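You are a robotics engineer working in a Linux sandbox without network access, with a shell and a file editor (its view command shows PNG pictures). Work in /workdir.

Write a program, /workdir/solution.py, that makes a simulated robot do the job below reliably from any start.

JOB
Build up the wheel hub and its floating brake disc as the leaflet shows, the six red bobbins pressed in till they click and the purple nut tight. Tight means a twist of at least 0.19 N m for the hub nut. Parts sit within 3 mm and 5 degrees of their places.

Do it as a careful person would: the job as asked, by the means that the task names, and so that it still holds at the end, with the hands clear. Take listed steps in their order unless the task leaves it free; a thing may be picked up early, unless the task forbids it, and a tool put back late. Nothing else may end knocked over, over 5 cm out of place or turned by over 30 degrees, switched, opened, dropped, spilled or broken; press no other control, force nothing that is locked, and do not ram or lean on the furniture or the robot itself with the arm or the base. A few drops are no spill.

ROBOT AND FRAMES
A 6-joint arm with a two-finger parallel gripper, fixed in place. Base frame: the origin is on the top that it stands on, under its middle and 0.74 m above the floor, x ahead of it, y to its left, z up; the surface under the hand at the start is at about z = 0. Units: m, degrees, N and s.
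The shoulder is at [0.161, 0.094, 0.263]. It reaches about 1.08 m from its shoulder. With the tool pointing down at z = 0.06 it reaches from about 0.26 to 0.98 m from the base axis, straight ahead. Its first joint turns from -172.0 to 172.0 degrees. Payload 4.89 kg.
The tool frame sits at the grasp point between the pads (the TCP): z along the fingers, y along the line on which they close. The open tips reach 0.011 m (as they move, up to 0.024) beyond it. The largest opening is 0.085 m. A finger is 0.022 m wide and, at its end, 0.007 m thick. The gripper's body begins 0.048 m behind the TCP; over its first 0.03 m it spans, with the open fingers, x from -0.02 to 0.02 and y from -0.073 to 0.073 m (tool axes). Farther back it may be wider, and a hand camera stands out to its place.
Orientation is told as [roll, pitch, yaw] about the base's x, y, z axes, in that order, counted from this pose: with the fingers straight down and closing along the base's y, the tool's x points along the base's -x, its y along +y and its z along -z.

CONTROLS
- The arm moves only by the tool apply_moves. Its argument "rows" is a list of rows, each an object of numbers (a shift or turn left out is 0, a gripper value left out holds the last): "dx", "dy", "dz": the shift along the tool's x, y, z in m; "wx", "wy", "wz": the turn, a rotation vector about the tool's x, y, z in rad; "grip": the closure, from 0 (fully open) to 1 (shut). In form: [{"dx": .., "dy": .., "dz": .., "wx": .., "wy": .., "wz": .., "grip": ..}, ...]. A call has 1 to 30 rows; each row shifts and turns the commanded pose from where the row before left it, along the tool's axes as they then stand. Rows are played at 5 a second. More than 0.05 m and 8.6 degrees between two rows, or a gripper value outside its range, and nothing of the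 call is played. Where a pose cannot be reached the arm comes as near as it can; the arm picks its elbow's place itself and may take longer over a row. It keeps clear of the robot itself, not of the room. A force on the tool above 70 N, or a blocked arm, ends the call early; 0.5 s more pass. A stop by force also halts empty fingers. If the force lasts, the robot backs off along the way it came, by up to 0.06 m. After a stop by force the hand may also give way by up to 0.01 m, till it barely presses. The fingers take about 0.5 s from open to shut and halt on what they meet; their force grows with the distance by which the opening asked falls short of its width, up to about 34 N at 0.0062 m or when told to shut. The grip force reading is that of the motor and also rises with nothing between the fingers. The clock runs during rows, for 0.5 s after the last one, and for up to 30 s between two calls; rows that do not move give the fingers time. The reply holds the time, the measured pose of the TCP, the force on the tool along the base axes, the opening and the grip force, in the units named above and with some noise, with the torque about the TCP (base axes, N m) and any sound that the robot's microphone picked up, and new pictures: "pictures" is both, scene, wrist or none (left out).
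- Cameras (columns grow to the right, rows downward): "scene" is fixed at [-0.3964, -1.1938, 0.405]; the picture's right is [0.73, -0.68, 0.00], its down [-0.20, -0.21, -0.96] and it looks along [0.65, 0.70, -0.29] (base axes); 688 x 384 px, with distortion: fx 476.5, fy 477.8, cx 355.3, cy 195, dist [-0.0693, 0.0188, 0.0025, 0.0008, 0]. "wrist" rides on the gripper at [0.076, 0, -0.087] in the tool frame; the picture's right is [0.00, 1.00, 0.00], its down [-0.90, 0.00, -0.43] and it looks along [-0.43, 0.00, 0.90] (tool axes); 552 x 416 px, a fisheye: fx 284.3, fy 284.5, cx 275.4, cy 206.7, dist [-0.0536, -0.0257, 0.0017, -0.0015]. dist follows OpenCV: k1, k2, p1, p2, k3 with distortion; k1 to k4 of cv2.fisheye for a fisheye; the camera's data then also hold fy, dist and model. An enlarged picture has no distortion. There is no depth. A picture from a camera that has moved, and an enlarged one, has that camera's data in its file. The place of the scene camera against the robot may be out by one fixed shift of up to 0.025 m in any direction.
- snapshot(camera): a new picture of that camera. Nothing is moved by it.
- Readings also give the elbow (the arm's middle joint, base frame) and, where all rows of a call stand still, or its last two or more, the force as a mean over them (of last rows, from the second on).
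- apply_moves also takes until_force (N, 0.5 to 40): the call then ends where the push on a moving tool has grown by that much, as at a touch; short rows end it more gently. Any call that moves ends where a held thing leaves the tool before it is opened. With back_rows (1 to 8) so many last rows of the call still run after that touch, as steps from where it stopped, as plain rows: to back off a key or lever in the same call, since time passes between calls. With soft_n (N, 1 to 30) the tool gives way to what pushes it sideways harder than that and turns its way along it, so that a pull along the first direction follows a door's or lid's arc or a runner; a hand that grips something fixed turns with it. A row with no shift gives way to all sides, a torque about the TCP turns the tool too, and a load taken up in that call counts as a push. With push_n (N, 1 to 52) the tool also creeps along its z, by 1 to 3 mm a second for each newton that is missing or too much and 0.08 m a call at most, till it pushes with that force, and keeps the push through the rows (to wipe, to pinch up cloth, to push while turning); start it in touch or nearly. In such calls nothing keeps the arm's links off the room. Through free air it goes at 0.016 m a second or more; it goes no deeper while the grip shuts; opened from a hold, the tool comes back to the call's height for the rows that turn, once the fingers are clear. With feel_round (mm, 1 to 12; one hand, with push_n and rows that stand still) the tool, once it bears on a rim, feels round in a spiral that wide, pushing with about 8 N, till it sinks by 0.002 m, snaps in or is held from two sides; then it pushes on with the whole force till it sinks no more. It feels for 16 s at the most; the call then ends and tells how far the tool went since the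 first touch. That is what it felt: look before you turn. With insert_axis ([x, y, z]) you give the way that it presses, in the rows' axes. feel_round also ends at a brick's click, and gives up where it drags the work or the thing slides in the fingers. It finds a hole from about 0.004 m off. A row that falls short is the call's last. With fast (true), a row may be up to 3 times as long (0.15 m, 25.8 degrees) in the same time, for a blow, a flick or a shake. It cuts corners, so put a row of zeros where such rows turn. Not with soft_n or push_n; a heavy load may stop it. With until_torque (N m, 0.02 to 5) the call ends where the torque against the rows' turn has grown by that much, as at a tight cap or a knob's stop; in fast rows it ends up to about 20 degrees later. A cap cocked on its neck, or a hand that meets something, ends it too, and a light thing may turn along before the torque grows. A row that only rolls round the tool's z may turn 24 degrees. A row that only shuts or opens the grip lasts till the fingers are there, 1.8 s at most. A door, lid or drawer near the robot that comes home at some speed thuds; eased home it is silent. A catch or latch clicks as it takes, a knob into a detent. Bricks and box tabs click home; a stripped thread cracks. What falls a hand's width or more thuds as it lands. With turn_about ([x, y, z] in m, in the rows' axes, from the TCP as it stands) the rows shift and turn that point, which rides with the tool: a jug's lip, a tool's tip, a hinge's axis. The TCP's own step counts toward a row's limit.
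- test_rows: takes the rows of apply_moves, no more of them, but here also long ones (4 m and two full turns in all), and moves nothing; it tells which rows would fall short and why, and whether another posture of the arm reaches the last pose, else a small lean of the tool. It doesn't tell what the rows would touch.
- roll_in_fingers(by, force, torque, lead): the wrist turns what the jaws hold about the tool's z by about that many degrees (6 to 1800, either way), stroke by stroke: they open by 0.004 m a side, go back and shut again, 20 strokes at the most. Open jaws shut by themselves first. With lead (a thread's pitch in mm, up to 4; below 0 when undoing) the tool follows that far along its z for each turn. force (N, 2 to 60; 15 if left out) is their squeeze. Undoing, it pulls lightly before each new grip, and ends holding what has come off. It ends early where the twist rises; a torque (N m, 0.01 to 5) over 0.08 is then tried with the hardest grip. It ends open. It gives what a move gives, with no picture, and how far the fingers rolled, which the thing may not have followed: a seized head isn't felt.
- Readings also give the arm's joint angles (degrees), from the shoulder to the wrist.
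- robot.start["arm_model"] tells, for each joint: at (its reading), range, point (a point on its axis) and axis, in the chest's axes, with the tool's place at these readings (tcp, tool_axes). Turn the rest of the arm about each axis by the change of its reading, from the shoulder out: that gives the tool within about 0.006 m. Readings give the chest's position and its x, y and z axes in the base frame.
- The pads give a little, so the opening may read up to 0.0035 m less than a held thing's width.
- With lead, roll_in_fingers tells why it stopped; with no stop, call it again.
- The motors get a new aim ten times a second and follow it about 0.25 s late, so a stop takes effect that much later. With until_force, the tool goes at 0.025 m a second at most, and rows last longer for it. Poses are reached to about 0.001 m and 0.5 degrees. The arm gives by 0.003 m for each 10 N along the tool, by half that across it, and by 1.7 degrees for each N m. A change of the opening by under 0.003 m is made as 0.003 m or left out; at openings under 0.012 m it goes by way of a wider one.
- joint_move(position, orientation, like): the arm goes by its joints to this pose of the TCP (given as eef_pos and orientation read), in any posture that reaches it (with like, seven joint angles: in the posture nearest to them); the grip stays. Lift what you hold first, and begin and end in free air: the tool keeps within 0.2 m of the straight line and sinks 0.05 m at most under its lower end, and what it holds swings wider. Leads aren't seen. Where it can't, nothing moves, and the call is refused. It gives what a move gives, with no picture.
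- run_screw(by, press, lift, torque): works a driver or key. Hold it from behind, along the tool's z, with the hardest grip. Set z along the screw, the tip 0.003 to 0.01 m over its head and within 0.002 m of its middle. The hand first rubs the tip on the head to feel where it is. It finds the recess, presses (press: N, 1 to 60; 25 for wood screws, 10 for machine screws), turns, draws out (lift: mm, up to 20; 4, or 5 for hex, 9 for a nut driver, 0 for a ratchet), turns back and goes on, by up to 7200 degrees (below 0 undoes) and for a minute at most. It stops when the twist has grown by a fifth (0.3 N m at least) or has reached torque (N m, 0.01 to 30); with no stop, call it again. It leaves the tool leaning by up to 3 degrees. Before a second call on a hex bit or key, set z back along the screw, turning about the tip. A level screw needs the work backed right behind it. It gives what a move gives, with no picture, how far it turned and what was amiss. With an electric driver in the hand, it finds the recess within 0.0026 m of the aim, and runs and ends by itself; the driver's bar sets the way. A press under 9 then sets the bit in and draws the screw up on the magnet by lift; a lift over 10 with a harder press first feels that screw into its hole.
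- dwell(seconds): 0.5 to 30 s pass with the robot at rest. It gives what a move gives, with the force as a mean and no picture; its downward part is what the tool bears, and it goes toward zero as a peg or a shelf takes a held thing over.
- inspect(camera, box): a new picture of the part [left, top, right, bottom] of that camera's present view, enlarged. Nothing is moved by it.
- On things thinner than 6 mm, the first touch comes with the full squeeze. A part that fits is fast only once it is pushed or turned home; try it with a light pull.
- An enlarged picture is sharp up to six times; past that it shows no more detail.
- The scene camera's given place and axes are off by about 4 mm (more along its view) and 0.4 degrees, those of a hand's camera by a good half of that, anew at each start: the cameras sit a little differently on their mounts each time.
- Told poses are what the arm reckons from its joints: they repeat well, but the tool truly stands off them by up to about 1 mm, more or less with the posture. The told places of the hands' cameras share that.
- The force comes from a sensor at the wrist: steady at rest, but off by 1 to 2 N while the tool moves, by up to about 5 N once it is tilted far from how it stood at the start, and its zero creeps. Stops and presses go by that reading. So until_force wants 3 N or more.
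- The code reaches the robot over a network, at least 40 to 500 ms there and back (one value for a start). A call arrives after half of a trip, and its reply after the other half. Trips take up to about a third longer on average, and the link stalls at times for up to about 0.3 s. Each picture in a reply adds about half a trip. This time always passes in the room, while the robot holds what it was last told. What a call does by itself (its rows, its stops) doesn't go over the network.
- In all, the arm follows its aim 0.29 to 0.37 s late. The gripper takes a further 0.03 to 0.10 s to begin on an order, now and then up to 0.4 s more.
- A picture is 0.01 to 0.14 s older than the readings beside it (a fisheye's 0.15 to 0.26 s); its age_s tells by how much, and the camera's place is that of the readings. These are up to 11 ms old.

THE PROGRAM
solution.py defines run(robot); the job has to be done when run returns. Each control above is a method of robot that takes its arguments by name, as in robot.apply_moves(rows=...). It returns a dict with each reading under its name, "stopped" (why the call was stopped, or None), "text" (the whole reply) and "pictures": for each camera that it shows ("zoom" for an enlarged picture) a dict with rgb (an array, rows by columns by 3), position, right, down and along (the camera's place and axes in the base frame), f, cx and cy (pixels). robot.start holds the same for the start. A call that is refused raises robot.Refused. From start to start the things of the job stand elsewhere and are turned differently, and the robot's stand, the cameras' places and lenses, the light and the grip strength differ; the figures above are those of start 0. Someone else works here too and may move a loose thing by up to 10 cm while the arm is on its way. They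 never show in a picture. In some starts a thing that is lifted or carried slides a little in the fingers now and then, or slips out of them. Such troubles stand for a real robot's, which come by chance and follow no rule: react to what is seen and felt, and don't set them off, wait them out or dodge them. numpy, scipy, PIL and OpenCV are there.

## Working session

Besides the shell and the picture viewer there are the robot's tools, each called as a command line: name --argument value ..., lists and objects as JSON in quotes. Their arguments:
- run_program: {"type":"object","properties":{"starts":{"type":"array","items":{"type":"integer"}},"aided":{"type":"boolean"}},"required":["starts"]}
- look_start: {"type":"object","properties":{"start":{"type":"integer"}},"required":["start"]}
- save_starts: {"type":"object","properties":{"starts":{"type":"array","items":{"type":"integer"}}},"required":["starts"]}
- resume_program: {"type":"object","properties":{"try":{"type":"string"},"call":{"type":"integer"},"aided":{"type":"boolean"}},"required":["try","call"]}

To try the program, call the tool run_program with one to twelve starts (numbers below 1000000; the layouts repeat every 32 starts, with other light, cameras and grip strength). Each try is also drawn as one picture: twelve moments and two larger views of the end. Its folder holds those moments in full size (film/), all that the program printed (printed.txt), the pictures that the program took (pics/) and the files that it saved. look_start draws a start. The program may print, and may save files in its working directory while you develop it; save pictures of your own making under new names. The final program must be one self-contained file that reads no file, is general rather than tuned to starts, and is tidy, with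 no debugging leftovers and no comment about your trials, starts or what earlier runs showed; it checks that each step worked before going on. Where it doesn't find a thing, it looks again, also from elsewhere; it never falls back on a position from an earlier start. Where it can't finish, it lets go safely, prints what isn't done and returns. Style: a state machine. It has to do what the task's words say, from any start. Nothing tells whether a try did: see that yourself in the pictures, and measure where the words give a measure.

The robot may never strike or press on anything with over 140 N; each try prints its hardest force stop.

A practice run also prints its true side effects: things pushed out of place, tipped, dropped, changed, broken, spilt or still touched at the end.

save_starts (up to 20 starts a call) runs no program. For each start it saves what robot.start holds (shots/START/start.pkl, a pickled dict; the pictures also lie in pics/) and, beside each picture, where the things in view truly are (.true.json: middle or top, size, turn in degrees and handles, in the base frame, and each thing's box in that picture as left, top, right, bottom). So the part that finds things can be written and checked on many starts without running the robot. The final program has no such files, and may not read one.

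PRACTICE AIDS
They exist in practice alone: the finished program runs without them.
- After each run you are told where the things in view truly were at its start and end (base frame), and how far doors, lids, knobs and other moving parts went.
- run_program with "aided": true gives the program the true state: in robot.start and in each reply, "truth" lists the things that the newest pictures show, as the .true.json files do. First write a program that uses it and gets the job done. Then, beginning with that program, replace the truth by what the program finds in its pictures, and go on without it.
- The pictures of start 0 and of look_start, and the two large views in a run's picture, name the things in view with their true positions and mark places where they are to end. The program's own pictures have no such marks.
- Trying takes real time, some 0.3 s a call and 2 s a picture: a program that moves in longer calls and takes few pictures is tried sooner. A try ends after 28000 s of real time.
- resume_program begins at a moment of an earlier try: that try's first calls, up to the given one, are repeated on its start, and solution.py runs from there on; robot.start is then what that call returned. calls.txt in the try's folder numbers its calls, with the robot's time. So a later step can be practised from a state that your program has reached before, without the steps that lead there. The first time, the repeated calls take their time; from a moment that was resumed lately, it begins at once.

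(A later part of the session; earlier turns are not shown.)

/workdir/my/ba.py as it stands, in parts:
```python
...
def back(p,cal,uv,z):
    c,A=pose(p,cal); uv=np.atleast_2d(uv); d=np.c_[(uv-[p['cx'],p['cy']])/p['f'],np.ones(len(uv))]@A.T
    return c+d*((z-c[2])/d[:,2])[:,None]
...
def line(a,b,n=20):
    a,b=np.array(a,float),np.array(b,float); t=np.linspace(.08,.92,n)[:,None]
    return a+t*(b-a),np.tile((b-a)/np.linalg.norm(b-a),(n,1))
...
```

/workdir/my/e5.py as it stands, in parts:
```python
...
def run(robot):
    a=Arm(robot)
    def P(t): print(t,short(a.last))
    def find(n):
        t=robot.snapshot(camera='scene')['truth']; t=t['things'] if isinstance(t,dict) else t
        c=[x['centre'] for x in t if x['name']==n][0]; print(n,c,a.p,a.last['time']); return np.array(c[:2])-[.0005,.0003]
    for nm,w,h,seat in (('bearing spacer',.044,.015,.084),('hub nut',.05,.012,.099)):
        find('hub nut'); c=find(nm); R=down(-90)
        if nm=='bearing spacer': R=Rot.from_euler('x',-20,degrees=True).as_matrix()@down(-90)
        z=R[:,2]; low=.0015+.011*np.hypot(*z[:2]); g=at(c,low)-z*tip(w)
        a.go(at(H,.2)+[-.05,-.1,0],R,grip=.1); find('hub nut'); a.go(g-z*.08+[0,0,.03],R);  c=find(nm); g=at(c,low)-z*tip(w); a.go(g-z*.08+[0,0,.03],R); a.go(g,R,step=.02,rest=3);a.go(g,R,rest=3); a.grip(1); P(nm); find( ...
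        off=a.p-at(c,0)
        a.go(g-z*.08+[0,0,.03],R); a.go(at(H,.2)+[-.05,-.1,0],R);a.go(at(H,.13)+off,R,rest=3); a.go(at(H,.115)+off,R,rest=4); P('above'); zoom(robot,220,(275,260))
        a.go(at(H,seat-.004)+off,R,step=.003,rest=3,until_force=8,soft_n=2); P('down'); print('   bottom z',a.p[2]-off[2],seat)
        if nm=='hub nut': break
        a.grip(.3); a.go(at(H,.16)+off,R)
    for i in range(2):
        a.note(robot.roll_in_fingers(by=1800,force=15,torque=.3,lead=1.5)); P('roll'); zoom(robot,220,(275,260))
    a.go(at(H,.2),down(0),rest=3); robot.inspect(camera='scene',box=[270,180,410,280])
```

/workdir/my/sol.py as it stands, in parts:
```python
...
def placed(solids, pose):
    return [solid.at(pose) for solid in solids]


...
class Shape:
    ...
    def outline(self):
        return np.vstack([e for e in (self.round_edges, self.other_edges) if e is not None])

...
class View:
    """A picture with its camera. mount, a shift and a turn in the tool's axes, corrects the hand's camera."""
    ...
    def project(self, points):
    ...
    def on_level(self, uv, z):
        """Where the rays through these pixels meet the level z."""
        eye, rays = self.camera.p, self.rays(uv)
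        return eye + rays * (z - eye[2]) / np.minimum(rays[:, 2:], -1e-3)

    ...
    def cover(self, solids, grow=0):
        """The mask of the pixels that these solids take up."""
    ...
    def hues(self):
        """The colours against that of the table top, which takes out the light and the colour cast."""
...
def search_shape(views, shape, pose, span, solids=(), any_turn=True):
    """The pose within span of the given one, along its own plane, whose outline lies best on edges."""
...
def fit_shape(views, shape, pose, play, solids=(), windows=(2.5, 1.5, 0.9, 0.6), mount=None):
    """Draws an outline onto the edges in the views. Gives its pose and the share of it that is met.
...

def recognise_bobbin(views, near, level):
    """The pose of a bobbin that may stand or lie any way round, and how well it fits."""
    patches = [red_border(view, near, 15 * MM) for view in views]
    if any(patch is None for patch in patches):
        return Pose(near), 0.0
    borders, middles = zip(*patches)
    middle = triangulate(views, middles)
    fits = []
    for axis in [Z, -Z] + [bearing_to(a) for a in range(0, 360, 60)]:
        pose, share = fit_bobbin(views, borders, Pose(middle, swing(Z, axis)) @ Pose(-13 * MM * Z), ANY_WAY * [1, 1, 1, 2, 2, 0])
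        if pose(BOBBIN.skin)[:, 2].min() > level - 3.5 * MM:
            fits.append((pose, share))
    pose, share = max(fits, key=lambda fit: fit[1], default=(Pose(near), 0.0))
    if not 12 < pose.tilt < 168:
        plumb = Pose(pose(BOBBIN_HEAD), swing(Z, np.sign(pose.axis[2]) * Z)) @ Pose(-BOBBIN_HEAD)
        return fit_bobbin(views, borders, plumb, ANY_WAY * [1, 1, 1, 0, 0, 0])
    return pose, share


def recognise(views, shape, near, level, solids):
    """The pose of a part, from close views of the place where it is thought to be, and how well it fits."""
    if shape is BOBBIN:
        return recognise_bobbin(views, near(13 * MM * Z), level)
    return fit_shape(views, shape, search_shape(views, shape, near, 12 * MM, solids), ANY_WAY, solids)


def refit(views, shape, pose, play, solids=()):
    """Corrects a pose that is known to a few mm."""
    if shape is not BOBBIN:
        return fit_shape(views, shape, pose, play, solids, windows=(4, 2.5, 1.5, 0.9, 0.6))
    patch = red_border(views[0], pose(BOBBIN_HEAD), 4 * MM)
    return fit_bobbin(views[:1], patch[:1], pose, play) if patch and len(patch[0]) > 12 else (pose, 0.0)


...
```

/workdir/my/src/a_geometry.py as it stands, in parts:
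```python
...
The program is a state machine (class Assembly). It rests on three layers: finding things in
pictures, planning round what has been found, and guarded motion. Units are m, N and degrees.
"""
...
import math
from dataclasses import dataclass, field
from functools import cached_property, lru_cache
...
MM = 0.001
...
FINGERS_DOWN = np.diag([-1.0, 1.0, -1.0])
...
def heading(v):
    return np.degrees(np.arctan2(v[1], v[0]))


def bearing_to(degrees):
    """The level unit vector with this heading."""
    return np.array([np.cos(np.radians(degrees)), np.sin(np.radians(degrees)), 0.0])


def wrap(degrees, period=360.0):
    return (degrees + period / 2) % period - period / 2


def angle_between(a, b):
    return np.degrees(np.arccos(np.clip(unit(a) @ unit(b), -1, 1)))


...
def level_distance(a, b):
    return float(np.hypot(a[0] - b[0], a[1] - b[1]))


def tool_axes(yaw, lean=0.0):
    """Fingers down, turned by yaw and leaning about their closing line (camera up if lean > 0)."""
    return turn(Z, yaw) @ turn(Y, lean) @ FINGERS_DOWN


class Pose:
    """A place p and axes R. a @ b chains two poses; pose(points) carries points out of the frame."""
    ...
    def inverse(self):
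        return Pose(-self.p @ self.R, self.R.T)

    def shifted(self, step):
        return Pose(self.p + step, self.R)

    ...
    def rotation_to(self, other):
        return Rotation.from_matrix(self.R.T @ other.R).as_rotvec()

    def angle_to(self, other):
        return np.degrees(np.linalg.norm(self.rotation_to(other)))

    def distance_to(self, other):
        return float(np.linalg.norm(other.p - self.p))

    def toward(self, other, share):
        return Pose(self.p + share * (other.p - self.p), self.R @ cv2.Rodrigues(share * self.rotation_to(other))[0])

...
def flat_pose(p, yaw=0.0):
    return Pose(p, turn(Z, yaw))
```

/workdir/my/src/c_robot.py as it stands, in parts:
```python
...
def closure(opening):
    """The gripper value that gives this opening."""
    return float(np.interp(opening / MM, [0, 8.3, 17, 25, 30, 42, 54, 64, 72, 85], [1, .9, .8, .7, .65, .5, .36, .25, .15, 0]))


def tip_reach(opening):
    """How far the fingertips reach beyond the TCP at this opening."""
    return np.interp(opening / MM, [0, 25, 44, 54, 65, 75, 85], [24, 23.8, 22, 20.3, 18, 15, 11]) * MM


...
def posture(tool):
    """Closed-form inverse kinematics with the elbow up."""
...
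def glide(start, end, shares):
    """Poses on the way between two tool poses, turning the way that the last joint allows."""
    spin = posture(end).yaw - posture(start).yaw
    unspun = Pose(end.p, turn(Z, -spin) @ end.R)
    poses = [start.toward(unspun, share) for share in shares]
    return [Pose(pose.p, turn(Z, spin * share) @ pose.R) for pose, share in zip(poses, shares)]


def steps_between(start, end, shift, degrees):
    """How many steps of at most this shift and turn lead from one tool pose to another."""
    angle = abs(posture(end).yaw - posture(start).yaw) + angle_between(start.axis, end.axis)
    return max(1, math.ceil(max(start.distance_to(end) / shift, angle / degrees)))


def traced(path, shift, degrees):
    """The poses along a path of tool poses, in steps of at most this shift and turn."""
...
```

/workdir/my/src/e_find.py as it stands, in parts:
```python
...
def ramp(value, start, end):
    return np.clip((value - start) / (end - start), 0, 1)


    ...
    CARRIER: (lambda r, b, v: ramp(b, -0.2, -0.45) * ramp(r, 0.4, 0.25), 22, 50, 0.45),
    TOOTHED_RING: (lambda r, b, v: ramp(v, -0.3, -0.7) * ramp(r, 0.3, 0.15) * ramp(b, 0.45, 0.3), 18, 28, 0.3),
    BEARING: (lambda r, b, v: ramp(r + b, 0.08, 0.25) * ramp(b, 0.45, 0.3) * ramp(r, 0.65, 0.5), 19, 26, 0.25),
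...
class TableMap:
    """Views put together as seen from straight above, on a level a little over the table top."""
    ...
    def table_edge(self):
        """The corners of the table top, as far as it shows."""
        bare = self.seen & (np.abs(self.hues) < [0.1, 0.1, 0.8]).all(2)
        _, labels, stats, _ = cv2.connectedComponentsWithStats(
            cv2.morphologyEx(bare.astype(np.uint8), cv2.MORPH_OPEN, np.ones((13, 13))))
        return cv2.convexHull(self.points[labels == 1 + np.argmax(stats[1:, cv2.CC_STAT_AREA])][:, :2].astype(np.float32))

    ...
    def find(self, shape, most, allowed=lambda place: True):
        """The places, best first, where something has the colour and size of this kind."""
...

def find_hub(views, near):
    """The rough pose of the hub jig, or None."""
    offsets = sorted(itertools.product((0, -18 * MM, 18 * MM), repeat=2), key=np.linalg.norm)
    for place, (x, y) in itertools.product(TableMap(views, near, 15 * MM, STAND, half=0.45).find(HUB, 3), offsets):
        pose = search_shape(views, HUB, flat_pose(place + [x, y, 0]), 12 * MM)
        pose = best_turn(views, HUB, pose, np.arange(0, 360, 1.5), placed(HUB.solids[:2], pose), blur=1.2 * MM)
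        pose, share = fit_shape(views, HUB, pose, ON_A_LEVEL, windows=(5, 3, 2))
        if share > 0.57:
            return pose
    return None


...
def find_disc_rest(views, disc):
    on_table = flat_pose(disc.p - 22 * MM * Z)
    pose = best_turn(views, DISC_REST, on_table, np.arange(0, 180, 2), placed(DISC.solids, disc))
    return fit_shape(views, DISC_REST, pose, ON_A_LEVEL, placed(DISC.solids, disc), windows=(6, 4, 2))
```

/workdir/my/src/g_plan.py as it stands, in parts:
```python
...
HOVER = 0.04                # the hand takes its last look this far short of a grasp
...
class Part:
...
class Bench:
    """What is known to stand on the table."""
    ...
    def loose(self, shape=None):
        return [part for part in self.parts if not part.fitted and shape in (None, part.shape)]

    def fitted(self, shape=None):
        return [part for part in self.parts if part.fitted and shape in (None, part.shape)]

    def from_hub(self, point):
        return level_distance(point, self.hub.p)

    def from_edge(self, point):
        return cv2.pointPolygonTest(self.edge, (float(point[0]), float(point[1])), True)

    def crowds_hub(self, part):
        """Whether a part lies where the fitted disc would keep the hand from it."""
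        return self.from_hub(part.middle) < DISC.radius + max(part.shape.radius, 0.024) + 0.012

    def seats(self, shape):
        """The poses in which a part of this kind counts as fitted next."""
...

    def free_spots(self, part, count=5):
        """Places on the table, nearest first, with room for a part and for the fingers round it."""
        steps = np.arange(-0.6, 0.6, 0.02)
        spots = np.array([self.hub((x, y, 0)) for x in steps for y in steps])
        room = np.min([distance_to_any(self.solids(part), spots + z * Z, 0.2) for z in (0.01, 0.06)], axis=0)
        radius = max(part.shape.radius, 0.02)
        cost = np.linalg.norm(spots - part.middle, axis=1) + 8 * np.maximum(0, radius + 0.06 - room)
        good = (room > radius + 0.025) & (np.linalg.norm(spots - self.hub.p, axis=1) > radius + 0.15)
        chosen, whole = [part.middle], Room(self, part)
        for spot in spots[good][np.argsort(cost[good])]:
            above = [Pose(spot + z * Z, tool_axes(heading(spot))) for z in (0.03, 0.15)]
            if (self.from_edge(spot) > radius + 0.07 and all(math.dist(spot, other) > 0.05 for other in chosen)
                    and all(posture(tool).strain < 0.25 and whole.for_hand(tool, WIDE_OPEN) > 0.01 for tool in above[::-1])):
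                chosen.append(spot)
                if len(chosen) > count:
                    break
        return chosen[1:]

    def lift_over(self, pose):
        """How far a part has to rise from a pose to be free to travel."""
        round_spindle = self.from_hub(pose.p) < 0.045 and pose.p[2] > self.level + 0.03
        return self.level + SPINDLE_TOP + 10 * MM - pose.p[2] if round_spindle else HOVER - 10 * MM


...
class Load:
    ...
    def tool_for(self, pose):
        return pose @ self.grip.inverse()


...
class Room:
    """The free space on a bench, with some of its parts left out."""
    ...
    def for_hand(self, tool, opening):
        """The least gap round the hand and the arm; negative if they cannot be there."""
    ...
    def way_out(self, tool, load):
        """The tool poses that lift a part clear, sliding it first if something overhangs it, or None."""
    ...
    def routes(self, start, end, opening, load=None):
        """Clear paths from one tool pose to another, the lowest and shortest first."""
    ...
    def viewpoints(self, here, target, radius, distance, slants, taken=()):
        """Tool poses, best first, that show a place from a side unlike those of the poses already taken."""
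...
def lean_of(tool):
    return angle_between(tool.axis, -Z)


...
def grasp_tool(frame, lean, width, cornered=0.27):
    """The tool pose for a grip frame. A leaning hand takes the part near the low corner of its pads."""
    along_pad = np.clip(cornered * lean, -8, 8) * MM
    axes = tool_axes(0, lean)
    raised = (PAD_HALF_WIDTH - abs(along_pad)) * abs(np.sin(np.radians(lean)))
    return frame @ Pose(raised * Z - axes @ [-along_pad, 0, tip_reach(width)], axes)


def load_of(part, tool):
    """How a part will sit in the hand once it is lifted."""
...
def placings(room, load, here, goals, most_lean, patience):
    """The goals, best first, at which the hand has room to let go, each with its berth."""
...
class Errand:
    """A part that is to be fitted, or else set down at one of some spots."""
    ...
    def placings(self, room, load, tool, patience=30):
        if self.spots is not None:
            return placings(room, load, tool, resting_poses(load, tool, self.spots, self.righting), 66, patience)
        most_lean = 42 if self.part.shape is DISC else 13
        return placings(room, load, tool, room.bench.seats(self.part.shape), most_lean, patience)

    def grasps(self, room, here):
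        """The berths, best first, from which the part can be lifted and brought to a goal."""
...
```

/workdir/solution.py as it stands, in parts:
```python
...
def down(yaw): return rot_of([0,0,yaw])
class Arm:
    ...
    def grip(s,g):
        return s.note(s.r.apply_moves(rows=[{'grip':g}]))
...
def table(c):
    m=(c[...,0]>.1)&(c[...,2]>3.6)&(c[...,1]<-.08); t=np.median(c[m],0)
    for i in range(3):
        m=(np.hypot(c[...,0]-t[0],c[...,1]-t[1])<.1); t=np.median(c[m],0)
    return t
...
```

```bash
cd /workdir; cat > my/src/h_arm.py <<'E'
# ---------------------------------------------------------------------------------------------
# Guarded motion
# ---------------------------------------------------------------------------------------------

ROWS_PER_CALL = 30
REST_ROWS = 3
STIFFNESS = 2700            # N/m, of the arm along its tool


class Hitch(Exception):
    """A step did not go as it should, so what is known has to be checked again."""


def rows_through(start, poses):
    rows = []
    for before, after in zip([start] + poses, poses):
        step = np.r_[(after.p - before.p) @ before.R, before.rotation_to(after)]
        rows.append(dict(zip(("dx", "dy", "dz", "wx", "wy", "wz"), step.round(7).tolist())))
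    return rows


class Arm:
    """The robot with what it last told. tool is the measured pose, aim the commanded one."""

    def __init__(self, robot):
        self.robot, self.mount, self.load, self.heard = robot, np.zeros(6), None, ""
        self.note(robot.start)
        self.aim = self.tool
        self.first_view = self.view(robot.start["pictures"]["wrist"])

    def note(self, reply):
        """Takes in a reply. Gives why its call was stopped, or None."""
        axes = Rotation.from_euler("xyz", reply["orientation"], degrees=True).as_matrix() @ FINGERS_DOWN
        self.tool, self.opening = Pose(reply["eef_pos"], axes), reply["opening"]
        self.force = np.array(reply.get("mean force", reply["contact_force"]))
        self.heard += "".join(line for line in reply["text"].splitlines() if line.startswith("heard"))
        return reply["stopped"]

    def view(self, picture):
        return View(picture, self.tool, max(self.opening, 0), self.mount)

    def wide_look(self):
        return self.view(self.robot.snapshot(camera="wrist")["pictures"]["wrist"])

    def close_look(self, points):
        """An enlarged picture that takes in these points."""
        uv = self.first_view.project((self.first_view.tool @ self.tool.inverse())(points))
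        half = np.clip(np.ptp(uv, axis=0).max() / 2 + 4, 46, 135)
        centre = np.clip((uv.min(0) + uv.max(0)) / 2, half + 1, np.array(self.first_view.rgb.shape[1::-1]) - half - 1)
        corners = np.r_[centre - half, centre + half].round().astype(int).tolist()
        return self.view(self.robot.inspect(camera="wrist", box=corners)["pictures"]["zoom"])

    def play(self, poses, **options):
        """Goes through poses, one to a row. Gives why it was stopped early, or None."""
        for first in range(0, len(poses), ROWS_PER_CALL):
            batch = poses[first:first + ROWS_PER_CALL]
            stopped = self.note(self.robot.apply_moves(rows=rows_through(self.aim, batch), **options))
            self.aim = batch[-1]
            if stopped:
                on_line = "row's line" in stopped and self.aim.angle_to(self.tool) < 2
                self.aim = Pose(self.tool.p, self.aim.R) if on_line else self.tool
                if self.load and "left the tool" in stopped:
                    self.lose_load()
                return stopped
        return None

    def lose_load(self):
        part, part.pose, part.examined = self.load.part, self.tool @ self.load.grip, False
        self.load = None
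        raise Hitch(f"the {part.shape.name} slipped out of the fingers")

    def set_opening(self, opening):
        if abs(opening - self.opening) > 2 * MM or self.load:
            self.note(self.robot.apply_moves(rows=[{"grip": closure(opening)}]))

    def reaches(self, path):
        rows = rows_through(self.aim, traced([self.aim] + path, 1, 50)[1:])
        return len(rows) <= ROWS_PER_CALL and "fall short" not in self.robot.test_rows(rows=rows)["text"]

    def travel(self, path):
        """Goes through free air, easing in and out of each leg of a path."""
        shift, degrees = (0.03, 5.5) if not self.load else (0.014, 3.5) if self.load.part.shape is DISC else (0.022, 5)
        batches = [[]]
        for start, end in zip([self.aim] + path, path):
            count = steps_between(start, end, shift, degrees) + 1
            t = np.arange(1, count + 1) / count
            leg = glide(start, end, t * t * (3 - 2 * t)) + [end] * (REST_ROWS if end is path[-1] else 1)
            if len(batches[-1]) + len(leg) > ROWS_PER_CALL:
                batches.append([])
            batches[-1] += leg
        for batch in filter(None, batches):
            stopped = self.play(batch)
            if stopped or self.tool.distance_to(self.aim) > 12 * MM or self.tool.angle_to(self.aim) > 4:
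                self.aim = self.tool
                raise Hitch(f"the arm did not get through ({stopped or 'it fell short'})")
        if self.tool.distance_to(self.aim) > 2 * MM:
            self.aim = self.tool
            self.play([self.aim.toward(path[-1], 0.5)] + [path[-1]] * REST_ROWS)

    def align(self, target, point, degrees=2.0):
        """Takes up the arm's play, so that a point of the tool comes where a target pose has it."""
        for attempt in range(4):
            turning = attempt < 2 and self.tool.angle_to(target) > degrees
            miss = target(point) - self.tool(point)
            if not turning and np.linalg.norm(miss) < 0.25 * MM:
                return
            axes = target.R @ self.tool.R.T @ self.aim.R if turning else self.aim.R
            aim = Pose(self.aim(point) + miss - axes @ point, axes)
            self.play(traced([self.aim, aim], 8 * MM, 3)[1:] + [aim] * (REST_ROWS - 1))

    def feel(self, step, force, pace=4 * MM):
        """Moves straight, unless it meets this force. Gives whether it did."""
        count = min(math.ceil(np.linalg.norm(step) / pace) + 1, ROWS_PER_CALL - REST_ROWS)
        poses = [self.aim.shifted(step * k / count) for k in range(1, count + 1)]
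        return self.play(poses + poses[-1:] * (REST_ROWS - 1), until_force=force) is not None

    def feel_to(self, target, point, force, pace=4 * MM):
        return self.feel(target(point) - self.tool(point), force, pace)


E
cat > my/src/i_assembly.py <<'E'
# ---------------------------------------------------------------------------------------------
# The job, as a state machine
# ---------------------------------------------------------------------------------------------

LEAFLET_ORDER = [CARRIER, DISC] + [BOBBIN] * 6 + [TOOTHED_RING, BEARING, SPACER, BEARING, NUT]
OVERVIEW = [(-0.2, 0.23), (0.08, 0.26), (0.02, -0.03), (-0.2, -0.06), (-0.18, -0.36), (0.15, -0.35)]   # from the hub
IN_HAND = np.array([3 * MM, 3 * MM, 0.7 * MM, 5, 5, 5])     # how far a held part may be from where it is expected
MOST_TRIES = 24             # at one step of the leaflet
MOST_HITCHES = 7
GOOD_FIT = 0.5
NUT_TORQUE, NUT_PITCH, NUT_TRAVEL = 0.3, 1.5, 6.5 * MM


def around(point, radius):
    return point + radius * np.vstack([np.eye(3), -np.eye(3)])


class Assembly:
    """Each state is a method that does one step, checks it and gives the next state."""

    def __init__(self, robot):
        self.robot, self.arm = robot, Arm(robot)
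        self.bench, self.overviews, self.calibrated = None, [], False
        self.part, self.fitting, self.errand, self.goal, self.berth = None, False, None, None, None
        self.tries = self.hitches = 0
        self.trouble = None

    def run(self):
        state = self.seek_hub
        while state:
            try:
                state = state()
            except (Hitch, self.robot.Refused) as hitch:
                print(f"Hitch in {state.__name__}: {hitch}")
                self.hitches += 1
                self.trouble = hitch
                if state == self.withdraw:
                    state = self.report
                else:
                    state = self.recover if self.bench and self.hitches < MOST_HITCHES else self.withdraw

    # States: getting to know the bench

    def seek_hub(self):
        arm, seen = self.arm, spot_carrier(View(self.robot.start["pictures"]["scene"]))
        azimuth = heading(arm.tool.p if seen is None else seen)
        halfway = azimuth + wrap(heading(arm.tool.p) - azimuth) / 2
        arm.travel([Pose(0.46 * bearing_to(halfway) + 0.38 * Z, tool_axes(halfway))])
        for out, yaw in itertools.product((0.42, 0.52), (0, 50, -50, 100, -100)):
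            lookout = Pose(out * bearing_to(azimuth) + 0.36 * Z, tool_axes(azimuth + yaw))
            if arm.reaches([lookout]):
                arm.travel([lookout])
                hub = find_hub([arm.wide_look()], 0.55 * bearing_to(azimuth))
                if hub:
                    self.bench = Bench(hub, {LEAFLET: hub @ Pose(0.14 * X), BOARD: hub @ Pose(-0.15 * X)})
                    return self.survey
        raise Hitch("the hub jig is not to be seen")

    def survey(self):
        """Looks over the whole table, each time from other sides."""
        bench, before = self.bench, self.overviews
        self.overviews = []
        for index, (x, y) in enumerate(OVERVIEW):
            if self.go_to_view(bench.hub((x, y, 0)), 0.08, 0.4, (20, 6, 34), [view.tool for view in before[index:index + 1]]):
                self.overviews.append(self.arm.wide_look())
        self.find_furniture()
        return self.take_stock if self.calibrated else self.calibrate

    def calibrate(self):
        """Finds the hub jig exactly, and with it how the camera sits on the hand."""
        bench, views = self.bench, []
        for slants in ((44, 34), (6, 16), (44, 34), (6, 16), (26, 16)):
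            if self.go_to_view(bench.hub(0.04 * Z), 0.06, 0.26, slants, [view.tool for view in views]):
                views.append(self.arm.close_look(bench.hub(HUB.outline[:, :3])))
        hub, _ = fit_shape(self.overviews, HUB, bench.hub, ON_A_LEVEL, windows=(6, 4, 2))
        hub, share = fit_shape(views, HUB, hub, ANY_WAY * [1, 1, 1, 0, 0, 1], bench.solids()[:len(STAND)],
                               windows=(5, 3, 1.5, 0.9, 0.6), mount=self.arm.mount)
        if len(views) < 3 or share < GOOD_FIT:
            raise Hitch("the hub jig did not show clearly")
        bench.hub, self.calibrated = hub, True
        self.find_furniture()
        return self.take_stock

    def take_stock(self):
        bench, views = self.bench, self.overviews
        known, bench.parts = bench.loose(), bench.fitted()
        for shape, pose in find_loose_parts(views, bench, Counter(LEAFLET_ORDER[len(bench.parts):])):
            found = Part(shape, pose)
            same = [part for part in known if part.shape is shape and part.examined and level_distance(part.middle, found.middle) < 6 * MM]
            bench.parts.append(same[0] if same and same[0] not in bench.parts else found)
        for disc in bench.loose(DISC):
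            if DISC_REST not in bench.furniture:
                bench.furniture[DISC_REST] = find_disc_rest(views, disc.pose)[0]
        return self.choose

    # States: one part

    def choose(self):
        """Takes the leaflet's next part, or first one that the disc would cover."""
        bench = self.bench
        if len(bench.fitted()) == len(LEAFLET_ORDER):
            return self.withdraw
        shape = LEAFLET_ORDER[len(bench.fitted())]
        crowding = [part for part in bench.loose() if shape in (CARRIER, DISC) and part.shape not in (CARRIER, DISC) and bench.crowds_hub(part)]
        candidates = crowding or bench.loose(shape)
        if not candidates:
            raise Hitch(f"no {shape.name} is to be seen")
        self.part, self.fitting = min(candidates, key=lambda part: bench.from_hub(part.middle)), not crowding
        return self.examine

    def examine(self):
        self.tries += 1
        if self.tries > MOST_TRIES:
            self.trouble = f"the {self.part.shape.name} would not go in place"
            return self.withdraw
        self.measure(self.part)
        if self.fitting and self.bench.is_seated(self.part):
            return {BOBBIN: self.press, NUT: self.tighten}.get(self.part.shape, self.accept)
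        return self.approach

    def approach(self):
        """Goes to the best grasp from which the part can be fitted, or else laid out better."""
        arm, bench, part = self.arm, self.bench, self.part
        spots = bench.free_spots(part)
        errands = ([Errand(part)] * (self.fitting and part.pose.tilt < 40) + [Errand(part, spots)]
                   + [Errand(part, spots, righting=False)] * (part.pose.tilt > 40))
        room = Room(bench, part)
        for errand in errands:
            for berth in itertools.islice(errand.grasps(room, arm.aim), 6):
                if self.go_to(berth.hover, berth.opening, then=[berth.tool]):
                    self.errand, self.berth = errand, berth
                    return self.pick
        neighbours = sorted((other for other in bench.loose() if other is not part), key=lambda other: math.dist(other.middle, part.middle) - other.shape.radius)
        for other in neighbours[:3]:
            if any(next(errand.grasps(Room(bench, part, other), arm.aim), None) for errand in errands):
                if not other.examined and other.shape is BOBBIN:
                    self.measure(other)
                    return self.approach
                self.part, self.fitting = other, False
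                return self.examine
        raise Hitch(f"there is no way to take the {part.shape.name}")

    def pick(self):
        arm, part, berth = self.arm, self.part, self.berth
        room, tip = Room(self.bench, part), tip_reach(part.shape.width) * Z
        view = arm.close_look(around(berth.tool(tip) if part.shape is DISC else part.middle, part.shape.radius + 8 * MM))
        pose, share = refit([view], part.shape, part.pose, ON_A_LEVEL * [1, 1, 0, 0, 0, 0.1], room.solids)
        if share < GOOD_FIT or pose.distance_to(part.pose) > 3 * MM:
            raise Hitch(f"the {part.shape.name} is no longer where it was")
        tool, part.pose = berth.tool.shifted(pose.p - part.pose.p), pose
        arm.align(tool.shifted(berth.back), tip)
        arm.feel_to(tool, tip, 5)
        if math.dist(arm.tool(tip), tool(tip)) < 2.5 * MM:
            arm.align(tool, tip)
            arm.set_opening(0)
            load = load_of(part, arm.tool)
            path = room.way_out(arm.aim, load) or room.way_out(tool, load_of(part, tool))
            if path and abs(arm.opening - part.shape.width + 1 * MM) < 3.5 * MM:
                arm.load = load
                arm.travel(path[1:])
                return self.carry
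            arm.set_opening(berth.opening)
        arm.travel([berth.hover])
        part.examined = False
        raise Hitch(f"the fingers did not get hold of the {part.shape.name}")

    def carry(self):
        """Brings the part over its goal and sees how it then sits in the fingers."""
        arm, room = self.arm, Room(self.bench, self.part)
        for _ in range(3):
            for self.goal, self.berth in itertools.islice(self.errand.placings(room, arm.load, arm.aim), 8):
                if self.go_to(self.berth.hover, then=[self.berth.tool]):
                    break
            else:
                raise Hitch(f"there is no way to put the {self.part.shape.name} down")
            if not self.check_grip():
                return self.lower
        raise Hitch(f"the {self.part.shape.name} keeps shifting in the fingers")

    def lower(self):
        arm, part, goal = self.arm, self.part, self.goal
        seating, load = self.errand.spots is None, arm.load
        exact = 0.5 if seating and part.shape in (CARRIER, DISC) else 2.0

        def over(height):
            return load.tool_for(goal.shifted(height * Z)), load.grip.p

        arm.align(*over(self.berth.back[2]), exact)
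        for index, height in enumerate(LAST_CHECKS.get(part.shape, ()) if seating else ()):
            self.slide_down(*over(height))
            if index == 0 and part.shape is not CARRIER:
                goal = self.sight(goal)
            arm.align(*over(height), exact)
        self.slide_down(*over(3 * MM))
        arm.feel_to(*over(-1.5 * MM), 5, pace=0.7 * MM)
        part.pose = arm.tool @ load.grip
        home = part.pose.p[2] < goal.p[2] + 2.5 * MM
        self.let_go()
        if not seating:
            part.examined = False
            return self.choose
        if part.shape is BOBBIN and home:
            part.pose = goal
            return self.press
        return self.examine

    def press(self):
        """Presses a bobbin with the shut fingertips, harder and harder until it clicks."""
        arm, head = self.arm, self.part.pose(BOBBIN.height * Z)
        room, here = Room(self.bench, self.part), posture(arm.aim).yaw
        tools = [Pose(head + tip_reach(0) * Z, tool_axes(yaw)) for yaw in range(0, 360, 15)]
        tools = [tool for tool in tools if posture(tool).strain < 0.8 and room.for_hand(tool, 0.03) > 4 * MM]
        for tool in sorted(tools, key=lambda tool: abs(posture(tool).yaw - here))[:4]:
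            if self.go_to(tool.shifted(0.016 * Z), 0, then=[tool]):
                break
        else:
            raise Hitch("there is no way to press the bobbin")
        above, resting = arm.aim, arm.force[2]
        arm.align(tool.shifted(0.016 * Z), tip_reach(0) * Z)
        arm.feel(-0.019 * Z, 4, pace=1.5 * MM)
        while "snap" not in arm.heard and arm.force[2] - resting < 48 and arm.aim.p[2] > tool.p[2] - 0.025:
            deeper = arm.aim.shifted(-9 / STIFFNESS * Z)
            arm.play([arm.aim.toward(deeper, 0.5)] + [deeper] * REST_ROWS)
        proud = arm.tool.p[2] - tool.p[2]
        arm.travel([above])
        if "snap" not in arm.heard or proud > 2 * MM:
            self.part.examined = False
            raise Hitch("the bobbin did not click home")
        return self.accept

    def tighten(self):
        """Rolls the nut down in the fingers until it takes the torque, and sees that it has come down."""
        arm, part = self.arm, self.part
        seat = self.bench.seats(NUT)[0]
        frames = [flat_pose(seat.p + (part.pose.p[2] - seat.p[2] + 4 * MM) * Z, yaw) for yaw in range(0, 360, 10)]
        tool = min((grasp_tool(frame, 0, NUT.width) for frame in frames), key=lambda tool: abs(posture(tool).yaw - heading(seat.p) + 15))
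        if not self.go_to(tool.shifted(HOVER * Z), NUT.width + 0.014, then=[tool]):
            raise Hitch("there is no way to turn the nut")
        arm.feel_to(tool, 0 * Z, 5)
        arm.align(tool, tip_reach(NUT.width) * Z)
        for _ in range(3):
            stopped = arm.note(self.robot.roll_in_fingers(by=1800, force=15, torque=NUT_TORQUE, lead=NUT_PITCH))
            if stopped or arm.tool.p[2] < tool.p[2] - NUT_TRAVEL - 1 * MM:
                break
        arm.aim = arm.tool
        arm.travel([arm.aim.shifted(HOVER * Z)])
        part.pose = part.pose.shifted((arm.tool.p[2] - HOVER - tool.p[2]) * Z)
        self.measure(part)
        if stopped and "torque" in stopped and part.pose.p[2] < seat.p[2] + 2 * MM:
            return self.accept
        return self.examine

    def accept(self):
        self.part.fitted = True
        self.tries = self.hitches = 0
        self.arm.heard = ""
        return self.choose

    # States: trouble, and the end

    def recover(self):
        if self.arm.load:
            self.set_down()
        return self.survey

    def withdraw(self):
        """Leaves the hand empty, open and well clear of the work."""
        arm = self.arm
        if arm.load:
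            self.set_down()
        if self.bench:
            self.go_to_view(self.bench.hub(-0.08 * X), 0.05, 0.42, (25, 10))
        return self.report

    def report(self):
        left = LEAFLET_ORDER[len(self.bench.fitted()) if self.bench else 0:]
        if left:
            print(f"Not finished: {self.trouble}. Not fitted: {', '.join(shape.name for shape in left)}.")
        else:
            print("The hub is built up: all six bobbins have clicked and the nut is tight.")

    # Steps that several states share

    def go_to(self, tool, opening=None, then=()):
        """Travels to a tool pose from which the poses in then are in reach. Gives whether it found a way."""
        arm = self.arm
        narrowest = arm.opening if arm.load else min(arm.opening, opening)
        room = Room(self.bench, arm.load and arm.load.part)
        for path in itertools.islice(room.routes(arm.aim, tool, narrowest, arm.load), 3):
            if arm.reaches(path[1:] + list(then)):
                if not arm.load:
                    arm.set_opening(narrowest)
                arm.travel(path[1:])
                if not arm.load:
                    arm.set_opening(opening)
                return True
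        return False

    def go_to_view(self, target, radius, distance, slants, taken=(), subject=None):
        options = Room(self.bench, subject).viewpoints(self.arm.aim, target, radius, distance, slants, taken)
        return any(self.go_to(tool, WIDE_OPEN) for tool in itertools.islice(options, 6))

    def find_furniture(self):
        bench = self.bench
        for shape in (LEAFLET, BOARD):
            expected = bench.furniture[shape]
            pose, share = find_furniture(self.overviews, shape, flat_pose([*expected.p[:2], bench.level], expected.yaw), STAND)
            if share > GOOD_FIT:
                bench.furniture[shape] = pose

    def measure(self, part):
        """Finds a part's pose from two sides, and from more if those do not show it clearly."""
        shape, views = part.shape, []
        distance = 0.17 + max(0, shape.radius - 0.04) * 1.7
        slants = (42, 52, 30) if shape is BOBBIN else (28, 42, 14)
        part.examined = False
        for _ in range(3):
            if self.go_to_view(part.middle, shape.radius, distance, slants, [view.tool for view in views], part):
                views.append(self.arm.close_look(around(part.middle, shape.radius + 14 * MM)))
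            if len(views) >= 2:
                pose, share = recognise(views, shape, part.pose, self.bench.level, self.bench.solids(part))
                if share > GOOD_FIT:
                    part.pose, part.examined = pose, True
                    return
        raise Hitch(f"the {shape.name} is not where it was seen")

    def check_grip(self, also=()):
        """Looks how the part sits in the fingers. Gives whether it has shifted much, and keeps the views."""
        arm, shape = self.arm, self.part.shape
        if arm.opening < shape.width - 6 * MM:
            arm.lose_load()
        expected = arm.tool @ arm.load.grip
        centre = arm.tool(8 * MM * Z) if shape is DISC else expected(shape.height / 2 * Z)
        self.grip_views = [arm.close_look(np.vstack([around(centre, shape.radius + 8 * MM), *also]))]
        if shape is DISC:
            self.grip_views.append(arm.wide_look())
        solids = self.bench.solids(self.part)
        pose, share = refit(self.grip_views, shape, expected, IN_HAND, solids)
        if shape not in (DISC, CARRIER) and angle_between(pose.axis, expected.axis) < 4:
            pose, share = refit(self.grip_views, shape, expected, IN_HAND * [1, 1, 1, 0, 0, 1], solids)
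        if share < GOOD_FIT:
            raise Hitch(f"the {shape.name} does not sit well in the fingers")
        arm.load.grip = arm.tool.inverse() @ pose
        return pose.distance_to(expected) > 3 * MM or angle_between(pose.axis, expected.axis) > 3

    def sight(self, goal):
        """Corrects a goal from one look at both the held part and what it is to go into."""
        bench, arm = self.bench, self.arm
        if self.part.shape is BOBBIN:
            shape, expected, without = HOLE, flat_pose(goal.p + 10 * MM * Z), bench.fitted(DISC)
        else:
            shape, expected, without = CARRIER, bench.fitted(CARRIER)[0].pose, bench.fitted(CARRIER)
        self.check_grip(also=[around(expected.p, 8 * MM)] if shape is HOLE else [])
        solids = bench.solids(self.part, *without) + placed(self.part.shape.solids, arm.tool @ arm.load.grip)
        pose, share = fit_shape(self.grip_views, shape, expected, ON_A_LEVEL * [1, 1, 0, 0, 0, 0], solids, windows=(1.5, 0.9, 0.6))
        return goal.shifted(pose.p - expected.p) if share > GOOD_FIT else goal

    def slide_down(self, target, point):
        """Lowers the held part, giving way sideways where it catches."""
        arm, resting = self.arm, self.arm.force
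        for _ in range(4):
            step = target(point) - arm.tool(point)
            if step[2] > -0.5 * MM or not arm.feel(step[2] * Z, 7):
                return
            push = (arm.force - resting) * [1, 1, 0]
            arm.play([arm.aim.shifted(np.clip(push / (2 * STIFFNESS), -MM, MM) + 0.5 * MM * Z)] * REST_ROWS)

    def let_go(self):
        arm = self.arm
        arm.set_opening(self.berth.opening)
        arm.load = None
        arm.travel([arm.aim.shifted(self.berth.back + (self.berth.tool.p[2] - arm.aim.p[2]) * Z)])

    def set_down(self):
        """Puts the held part on a free spot, feeling for the table."""
        arm, part = self.arm, self.arm.load.part
        room = Room(self.bench, part)
        lift = self.bench.lift_over(arm.tool @ arm.load.grip)
        if lift > 0:
            arm.travel([arm.aim.shifted(lift * Z)])
        for righting in (True, False):
            for goal, self.berth in itertools.islice(Errand(part, self.bench.free_spots(part), righting).placings(room, arm.load, arm.aim), 6):
                if self.go_to(self.berth.hover, then=[self.berth.tool]):
                    arm.feel(-self.berth.back - 1 * MM * Z, 4, pace=2 * MM)
                    part.pose, part.examined = goal, False
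                    return self.let_go()
        raise Hitch(f"there is nowhere to put the {part.shape.name} down")


def run(robot):
    Assembly(robot).run()
E
python3 - <<'E'
p='/workdir/my/src/i_assembly.py'; s=open(p).read()
s=s.replace("MOST_TRIES = 24 ","LAST_CHECKS = {CARRIER: (16 * MM,), DISC: (11 * MM, 6 * MM), BOBBIN: (17 * MM, 8.5 * MM)}   # heights over the seat\nMOST_TRIES = 24 ")
s=s.replace('''        part, part.pose''','XX')
open(p,'w').write(s)
p='/workdir/my/src/h_arm.py'; s=open(p).read()
s=s.replace('''        part, part.pose, part.examined = self.load.part, self.tool @ self.load.grip, False
        self.load = None
''','''        load, part, self.load = self.load, self.load.part, None
        part.pose, part.examined = self.tool @ load.grip, False
''')
open(p,'w').write(s)
p='/workdir/my/src/a_geometry.py'; s=open(p).read()
s=s.replace("from dataclasses","from collections import Counter\nfrom dataclasses")
open(p,'w').write(s)
p='/workdir/my/src/g_plan.py'; s=open(p).read()
s=s.replace('''    def free_spots(''','''    def is_seated(self, part):
        """Whether a part sits in its place; a bobbin may still want its press, the nut its turns."""
        proud, tilt = {BOBBIN: (3.5 * MM, 10), NUT: (9 * MM, 6)}.get(part.shape, (1.5 * MM, 2.5))
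        yaw = {CARRIER: 2.5, DISC: 0.7}.get(part.shape, 360)
        return part.pose.tilt < tilt and any(
            level_distance(part.pose.p, seat.p) < 2 * MM and -2 * MM < part.pose.p[2] - seat.p[2] < proud
            and abs(wrap(part.pose.yaw - seat.yaw)) < yaw for seat in self.seats(part.shape))

    def free_spots(''')
open(p,'w').write(s)
p='/workdir/my/src/e_find.py'; s=open(p).read()
s=s.replace('''def find_hub(''','''def spot_carrier(view):
    """Roughly where the gold carrier lies, as the fixed camera shows it, or None."""
    gold = (view.hues[..., 1] < -0.4) & (np.abs(view.hues[..., 0]) < 0.25)
    count, _, stats, middles = cv2.connectedComponentsWithStats(gold.astype(np.uint8))
    return view.on_level(middles[1 + np.argmax(stats[1:, cv2.CC_STAT_AREA])], 0)[0] if count > 1 else None


def find_hub(''')
s+='''def find_loose_parts(views, bench, wanted):
    """The kinds and poses of loose parts, on the table or on the hub; wanted tells how many of each to look for."""
    screens = STAND + placed(LEAFLET.solids, bench.furniture[LEAFLET]) + placed(HUB.solids[:1], bench.hub)
    low, middle, high = (TableMap(views, bench.hub.p, bench.level + z * MM, screens) for z in (10, 26, 52))
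    if bench.edge is None:
        bench.edge = low.table_edge()
    covered = max([HUB.solids[1].half[0]] + [part.shape.radius for part in bench.fitted()])
    solids, finds = bench.solids(), []
    for shape, count in wanted.items():
        def on_table(place):
            return bench.from_edge(place) > 0 and bench.from_hub(place) > (covered if shape is BOBBIN else 0.05)

        def on_hub(place):
            return bench.from_hub(place) < covered and all(level_distance(place, b.pose.p) > 0.012 for b in bench.fitted(shape))

        places = [(place, 22 * MM if shape is DISC else 0) for place in (middle if shape is DISC else low).find(shape, count + 2, on_table)]
        places += [(place, 41 * MM) for place in high.find(shape, count, on_hub)]
        poses = []
        for place, z in places:
            pose, share = flat_pose(place + (bench.level + z) * Z), 1
            if shape is not BOBBIN:
                pose, share = fit_shape(views, shape, search_shape(views, shape, pose, 8 * MM, solids), ON_A_LEVEL, solids, windows=(3, 2))
            if len(poses) < count and all(level_distance(pose.p, other.p) > 1.7 * shape.radius for other in poses) and share > 0.4:
                poses.append(pose)
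        finds += [(shape, pose) for pose in poses]
    return finds


'''
s=s.replace("ramp(b, 0.45, 0.3), 18, 28, 0.3)","ramp(b, 0.45, 0.3), 18, 28, 0.45)")
open(p,'w').write(s)
E
cat > my/rec.py <<'E'


# ======================= development only =======================
import pickle as _pk, time as _tm
_RESUME = None
def _ps(p): return f"({p.p[0]*1000:.1f},{p.p[1]*1000:.1f},{p.p[2]*1000:.1f})y{p.yaw:.1f}t{p.tilt:.1f}"
class _Rec:
    def __init__(s, robot):
        s.r, s.start, s.Refused, s.log, s.n, s.t = robot, robot.start, robot.Refused, [], 0, 0
        s.keep('start', {}, robot.start)
    def keep(s, name, kw, r):
        q = dict(r); q['pictures'] = {c: {k: v for k, v in p.items() if k != 'rgb'} for c, p in (r.get('pictures') or {}).items()}
        s.log.append((name, kw, q))
    def __getattr__(s, name):
        def call(**kw):
            r = getattr(s.r, name)(**kw); s.keep(name, kw, r); s.n += 1; s.t = r.get('time', s.t)
            heard = [l for l in r['text'].splitlines() if l.startswith('heard')]
            if name == 'test_rows':
                if 'fall short' in r['text']: print('      test:', r['text'][:150])
            elif r.get('stopped') or heard or name == 'roll_in_fingers':
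                print(f"      #{s.n} p={r['eef_pos']} F={r['contact_force']} M={r['moment']}", (r['stopped'] or '')[:70], *heard)
            return r
        return call
def _wrap():
    g = globals()
    def state(name):
        f = getattr(Assembly, name)
        def w(self):
            t = _tm.process_time(); n = self.robot.n
            if name not in ('choose', 'accept', 'pick', 'report'): print(f"#{n} {self.robot.t:.0f}s {name} {self.part.shape.name if self.part else ''}")
            r = f(self)
            if name == 'calibrate': print('   hub', _ps(self.bench.hub), 'mount', (self.arm.mount[:3]*1000).round(1), np.degrees(self.arm.mount[3:]).round(2))
            if name == 'take_stock':
                inv = self.bench.hub.inverse()
                print('  ', ' '.join(f"{p.shape.name[:4]}{(p.pose.p*1000).round().astype(int).tolist()}".replace(', ', ',') for p in self.bench.loose()))
                print('  ', *[f"{k.name} {_ps(inv @ v)}" for k, v in self.bench.furniture.items()])
            if name == 'approach' and r == self.pick: print(f"   {'fit' if self.errand.spots is None else 'park'} lean {lean_of(self.berth.tool):.0f} yaw {self.berth.tool.yaw:.0f} open {self.berth.opening*1000:.0f} cost {self.berth.cost:.0f}")
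            if name == 'lower': print('   left at', _ps(self.part.pose), 'goal', _ps(self.goal))
            if _tm.process_time() - t > 12: print(f'   cpu {_tm.process_time() - t:.0f}s')
            return r
        w.__name__ = name; setattr(Assembly, name, w)
    for name in 'seek_hub survey calibrate take_stock choose examine approach pick carry lower press tighten accept recover withdraw report'.split(): state(name)
    def fit(name):
        f = g[name]
        def w(views, shape, pose, *a, **k):
            r = f(views, shape, pose, *a, **k)
            d = (r[0].p - pose.p) * 1000
            print(f"   {name[:5]} {shape.name[:4]} {_ps(r[0])} d={d.round(1).tolist()} a={angle_between(r[0].axis, pose.axis):.1f} s={r[1]:.2f}")
            if _HOOK: _HOOK(name, views, shape, pose, r, a, k)
            return r
        g[name] = w
    fit('recognise'); fit('refit')
    f = Assembly.sight
    def sight(self, goal):
        r = f(self, goal); print('   sight', ((r.p - goal.p) * 1000).round(2)); return r
    Assembly.sight = sight
_HOOK = None
_wrap()
def run(robot):
    r = _Rec(robot)
    try: Assembly(r).run()
    finally: _pk.dump(r.log, open('log.pkl', 'wb'))
E
cat > my/build.py <<'E'
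import glob,sys
src=''.join(open(f).read() for f in sorted(glob.glob('/workdir/my/src/*.py')))
if sys.argv[1:]!=['final']: src+=open('/workdir/my/rec.py').read()
open('/workdir/solution.py','w').write(src); compile(src,'solution.py','exec'); print(len(src.splitlines()),'lines')
E
python3 my/build.py; python3 -m pyflakes solution.py 2>&1 | head; df -h /workdir | tail -1
```

```text
1766 lines
python3.13: No module named pyflakes
/dev/vda        252G  1.7G   80G   3% /
```

run_program --starts '[1]'

```text
start 1: the program crashed; ended at 121 s after 56 calls; force stops 0; side effects: none; picture: runs/015_start1/film.png
truly, at the start (base frame, m): disc carrier middle [0.668, -0.133, 0.01], turned 29.0 degrees; floating brake disc middle [0.341, 0.106, 0.024], turned -45.0 degrees; toothed ring middle [0.708, -0.281, 0.005], turned 121.0 degrees; wheel bearing middle [0.879, -0.328, 0.005], turned -91.0 degrees; bearing spacer middle [0.893, -0.17, 0.008], turned -133.0 degrees; wheel bearing middle [0.781, -0.364, 0.005], turned -22.0 degrees; disc bobbin middle [0.422, -0.013, 0.01], turned -75.0 degrees; disc bobbin middle [0.533, -0.204, 0.01], turned -11.0 degrees; disc bobbin middle [0.456, -0.056, 0.018], turned -131.0 degrees; disc bobbin middle [0.572, -0.246, 0.01], turned 88.0 degrees; disc bobbin middle [0.501, -0.317, 0.01], turned 38.0 degrees; disc bobbin middle [0.762, -0.249, 0.01], turned -125.0 degrees; hub nut middle [0.665, -0.374, 0.006], turned -137.0 degrees; bobbin board middle [0.417, -0.163, 0.009], turned -45.0 degrees; disc rest middle [0.341, 0.106, 0.011], turned -53.0 degrees
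truly, at the end (base frame, m): disc carrier middle [0.668, -0.133, 0.01], turned 29.0 degrees; floating brake disc middle [0.341, 0.106, 0.024], turned -45.0 degrees; toothed ring middle [0.708, -0.281, 0.005], turned 121.0 degrees; wheel bearing middle [0.879, -0.328, 0.005], turned -91.0 degrees; bearing spacer middle [0.893, -0.17, 0.008], turned -133.0 degrees; wheel bearing middle [0.781, -0.364, 0.005], turned -22.0 degrees; disc bobbin middle [0.422, -0.013, 0.01], turned -75.0 degrees; disc bobbin middle [0.533, -0.204, 0.01], turned -11.0 degrees; disc bobbin middle [0.456, -0.056, 0.018], turned -131.0 degrees; disc bobbin middle [0.572, -0.246, 0.01], turned 88.0 degrees; disc bobbin middle [0.501, -0.317, 0.01], turned 38.0 degrees; disc bobbin middle [0.762, -0.249, 0.01], turned -125.0 degrees; hub nut middle [0.665, -0.374, 0.006], turned -137.0 degrees; bobbin board middle [0.417, -0.163, 0.009], turned -45.0 degrees; disc rest middle [0.341, 0.106, 0.011], turned -53.0 degrees; leaflet middle [0.706, 0.126, 0.133], turned -45.0 degrees
hort by 0.029 m and 12.0 degrees; no clear posture reaches the last pose from he
      test: would fall short: row 2 (row 2: the arm would meet the robot's body; short by 0.029 m and 12.0 degrees; no clear posture reaches the last pose from he
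      test: would fall short: row 3 (row 3: the arm would meet the robot's body; short by 0.018 m and 9.0 degrees; no clear posture reaches the last pose from her
      test: would fall short: row 3 (row 3: the arm would meet the robot's body; short by 0.018 m and 9.0 degrees; no clear posture reaches the last pose from her
      test: would fall short: row 3 (row 3: the arm would meet the robot's body; short by 0.018 m and 9.0 degrees; no clear posture reaches the last pose from her
      test: would fall short: row 3 (row 3: the arm would meet the robot's body; short by 0.005 m and 3.0 degrees; no clear posture reaches the last pose from her
      test: would fall short: row 3 (row 3: the arm would meet the robot's body; short by 0.005 m and 3.0 degrees; no clear posture reaches the last pose from her
      test: would fall short: row 3 (row 3: the arm would meet the robot's body; short by 0.005 m and 3.0 degrees; no clear posture reaches the last pose from her
#32 45s calibrate 
   hub (523.7,-56.6,0.1)y45.1t0.0 mount [-0.2 -0.4  1.5] [-0.1  -0.05 -0.21]
#48 91s take_stock 
   carr[668,-132,0] brak[341,107,22] bobb[534,-203,0] bobb[502,-317,0] bobb[764,-247,0] bobb[422,-11,0] bobb[572,-245,0] bobb[456,-55,0] toot[708,-280,0] bear[879,-325,0] bear[781,-362,0] spac[893,-169,0] nut[666,-372,0]
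   leaflet (161.2,0.3,0.0)y-0.3t0.0 bobbin board (-148.5,1.0,0.0)y0.1t0.0 disc rest (-13.1,245.2,-0.0)y82.4t0.0
#48 91s examine bobbin
   recog bobb (456.5,-56.1,7.6)y0.0t0.0 d=[0.7, -1.5, 7.5] a=0.0 s=0.80
#56 120s approach bobbin
Traceback (most recent call last):
  File "solution.py", line 1765, in run
    try: Assembly(r).run()
         ~~~~~~~~~~~~~~~^^
  File "solution.py", line 1345, in run
    state = state()
  File "solution.py", line 1735, in w
    r = f(self)
  File "solution.py", line 1439, in approach
    + [Errand(part, spots, righting=False)] * (part.pose.tilt > 40))
      ~~~~~~~~~~~~~~~~~~~~~~~~~~~~~~~~~~~~~~^~~~~~~~~~~~~~~~~~~~~~~
TypeError: can't multiply sequence by non-int of type 'numpy.bool'
```

```bash
cd /workdir; python3 - <<'E'
p='/workdir/my/src/i_assembly.py'; s=open(p).read()
s=s.replace('''        errands = ([Errand(part)] * (self.fitting and part.pose.tilt < 40) + [Errand(part, spots)]
                   + [Errand(part, spots, righting=False)] * (part.pose.tilt > 40))
''','''        if part.pose.tilt > 40:
            errands = [Errand(part, spots), Errand(part, spots, righting=False)]
        else:
            errands = [Errand(part), Errand(part, spots)] if self.fitting else [Errand(part, spots)]
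''')
open(p,'w').write(s)
p='/workdir/my/rec.py'; s=open(p).read()
s=s.replace("print('      test:', r['text'][:150])","print('      test:', r['text'][18:90])")
open(p,'w').write(s)
E
python3 my/build.py; head -12 runs/015_start1/calls.txt | cut -c1-200; ls runs/015_start1 runs/015_start1/pics | head -40; head -12 runs/015_start1/printed.txt
```

```text
1768 lines
1 2.5 s apply_moves
2 3.0 s test_rows
3 5.5 s apply_moves
4 5.9 s snapshot
5 6.9 s test_rows
6 7.4 s test_rows
7 7.8 s test_rows
8 8.3 s test_rows
9 8.8 s test_rows
10 9.2 s test_rows
11 9.7 s test_rows
12 10.1 s test_rows
runs/015_start1:
calls.txt
film
film.png
log.pkl
pics
printed.txt
solution.py

runs/015_start1/pics:
000_scene.json
000_scene.png
000_wrist.json
000_wrist.png
005_wrist.json
005_wrist.png
020_wrist.json
020_wrist.png
024_wrist.json
024_wrist.png
028_wrist.json
028_wrist.png
031_wrist.json
031_wrist.png
035_wrist.json
035_wrist.png
039_wrist.json
039_wrist.png
044_zoom.json
044_zoom.png
048_zoom.json
048_zoom.png
052_zoom.json
052_zoom.png
056_zoom.json
056_zoom.png
062_zoom.json
062_zoom.png
068_zoom.json
068_zoom.png
#0 0s seek_hub 
#4 6s survey 
      test: would fall short: row 2 (row 2: the arm would meet the robot's body; short by 0.029 m and 12.0 degrees; no clear posture reaches the last pose from he
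      test: would fall short: row 2 (row 2: the arm would meet the robot's body; short by 0.029 m and 12.0 degrees; no clear posture reaches the last pose from he
      test: would fall short: row 2 (row 2: the arm would meet the robot's body; short by 0.029 m and 12.0 degrees; no clear posture reaches the last pose from he
      test: would fall short: row 3 (row 3: the arm would meet the robot's body; short by 0.018 m and 9.0 degrees; no clear posture reaches the last pose from her
      test: would fall short: row 3 (row 3: the arm would meet the robot's body; short by 0.018 m and 9.0 degrees; no clear posture reaches the last pose from her
      test: would fall short: row 3 (row 3: the arm would meet the robot's body; short by 0.018 m and 9.0 degrees; no clear posture reaches the last pose from her
      test: would fall short: row 3 (row 3: the arm would meet the robot's body; short by 0.005 m and 3.0 degrees; no clear posture reaches the last pose from her
      test: would fall short: row 3 (row 3: the arm would meet the robot's body; short by 0.005 m and 3.0 degrees; no clear posture reaches the last pose from her
      test: would fall short: row 3 (row 3: the arm would meet the robot's body; short by 0.005 m and 3.0 degrees; no clear posture reaches the last pose from her
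#32 45s calibrate 
```

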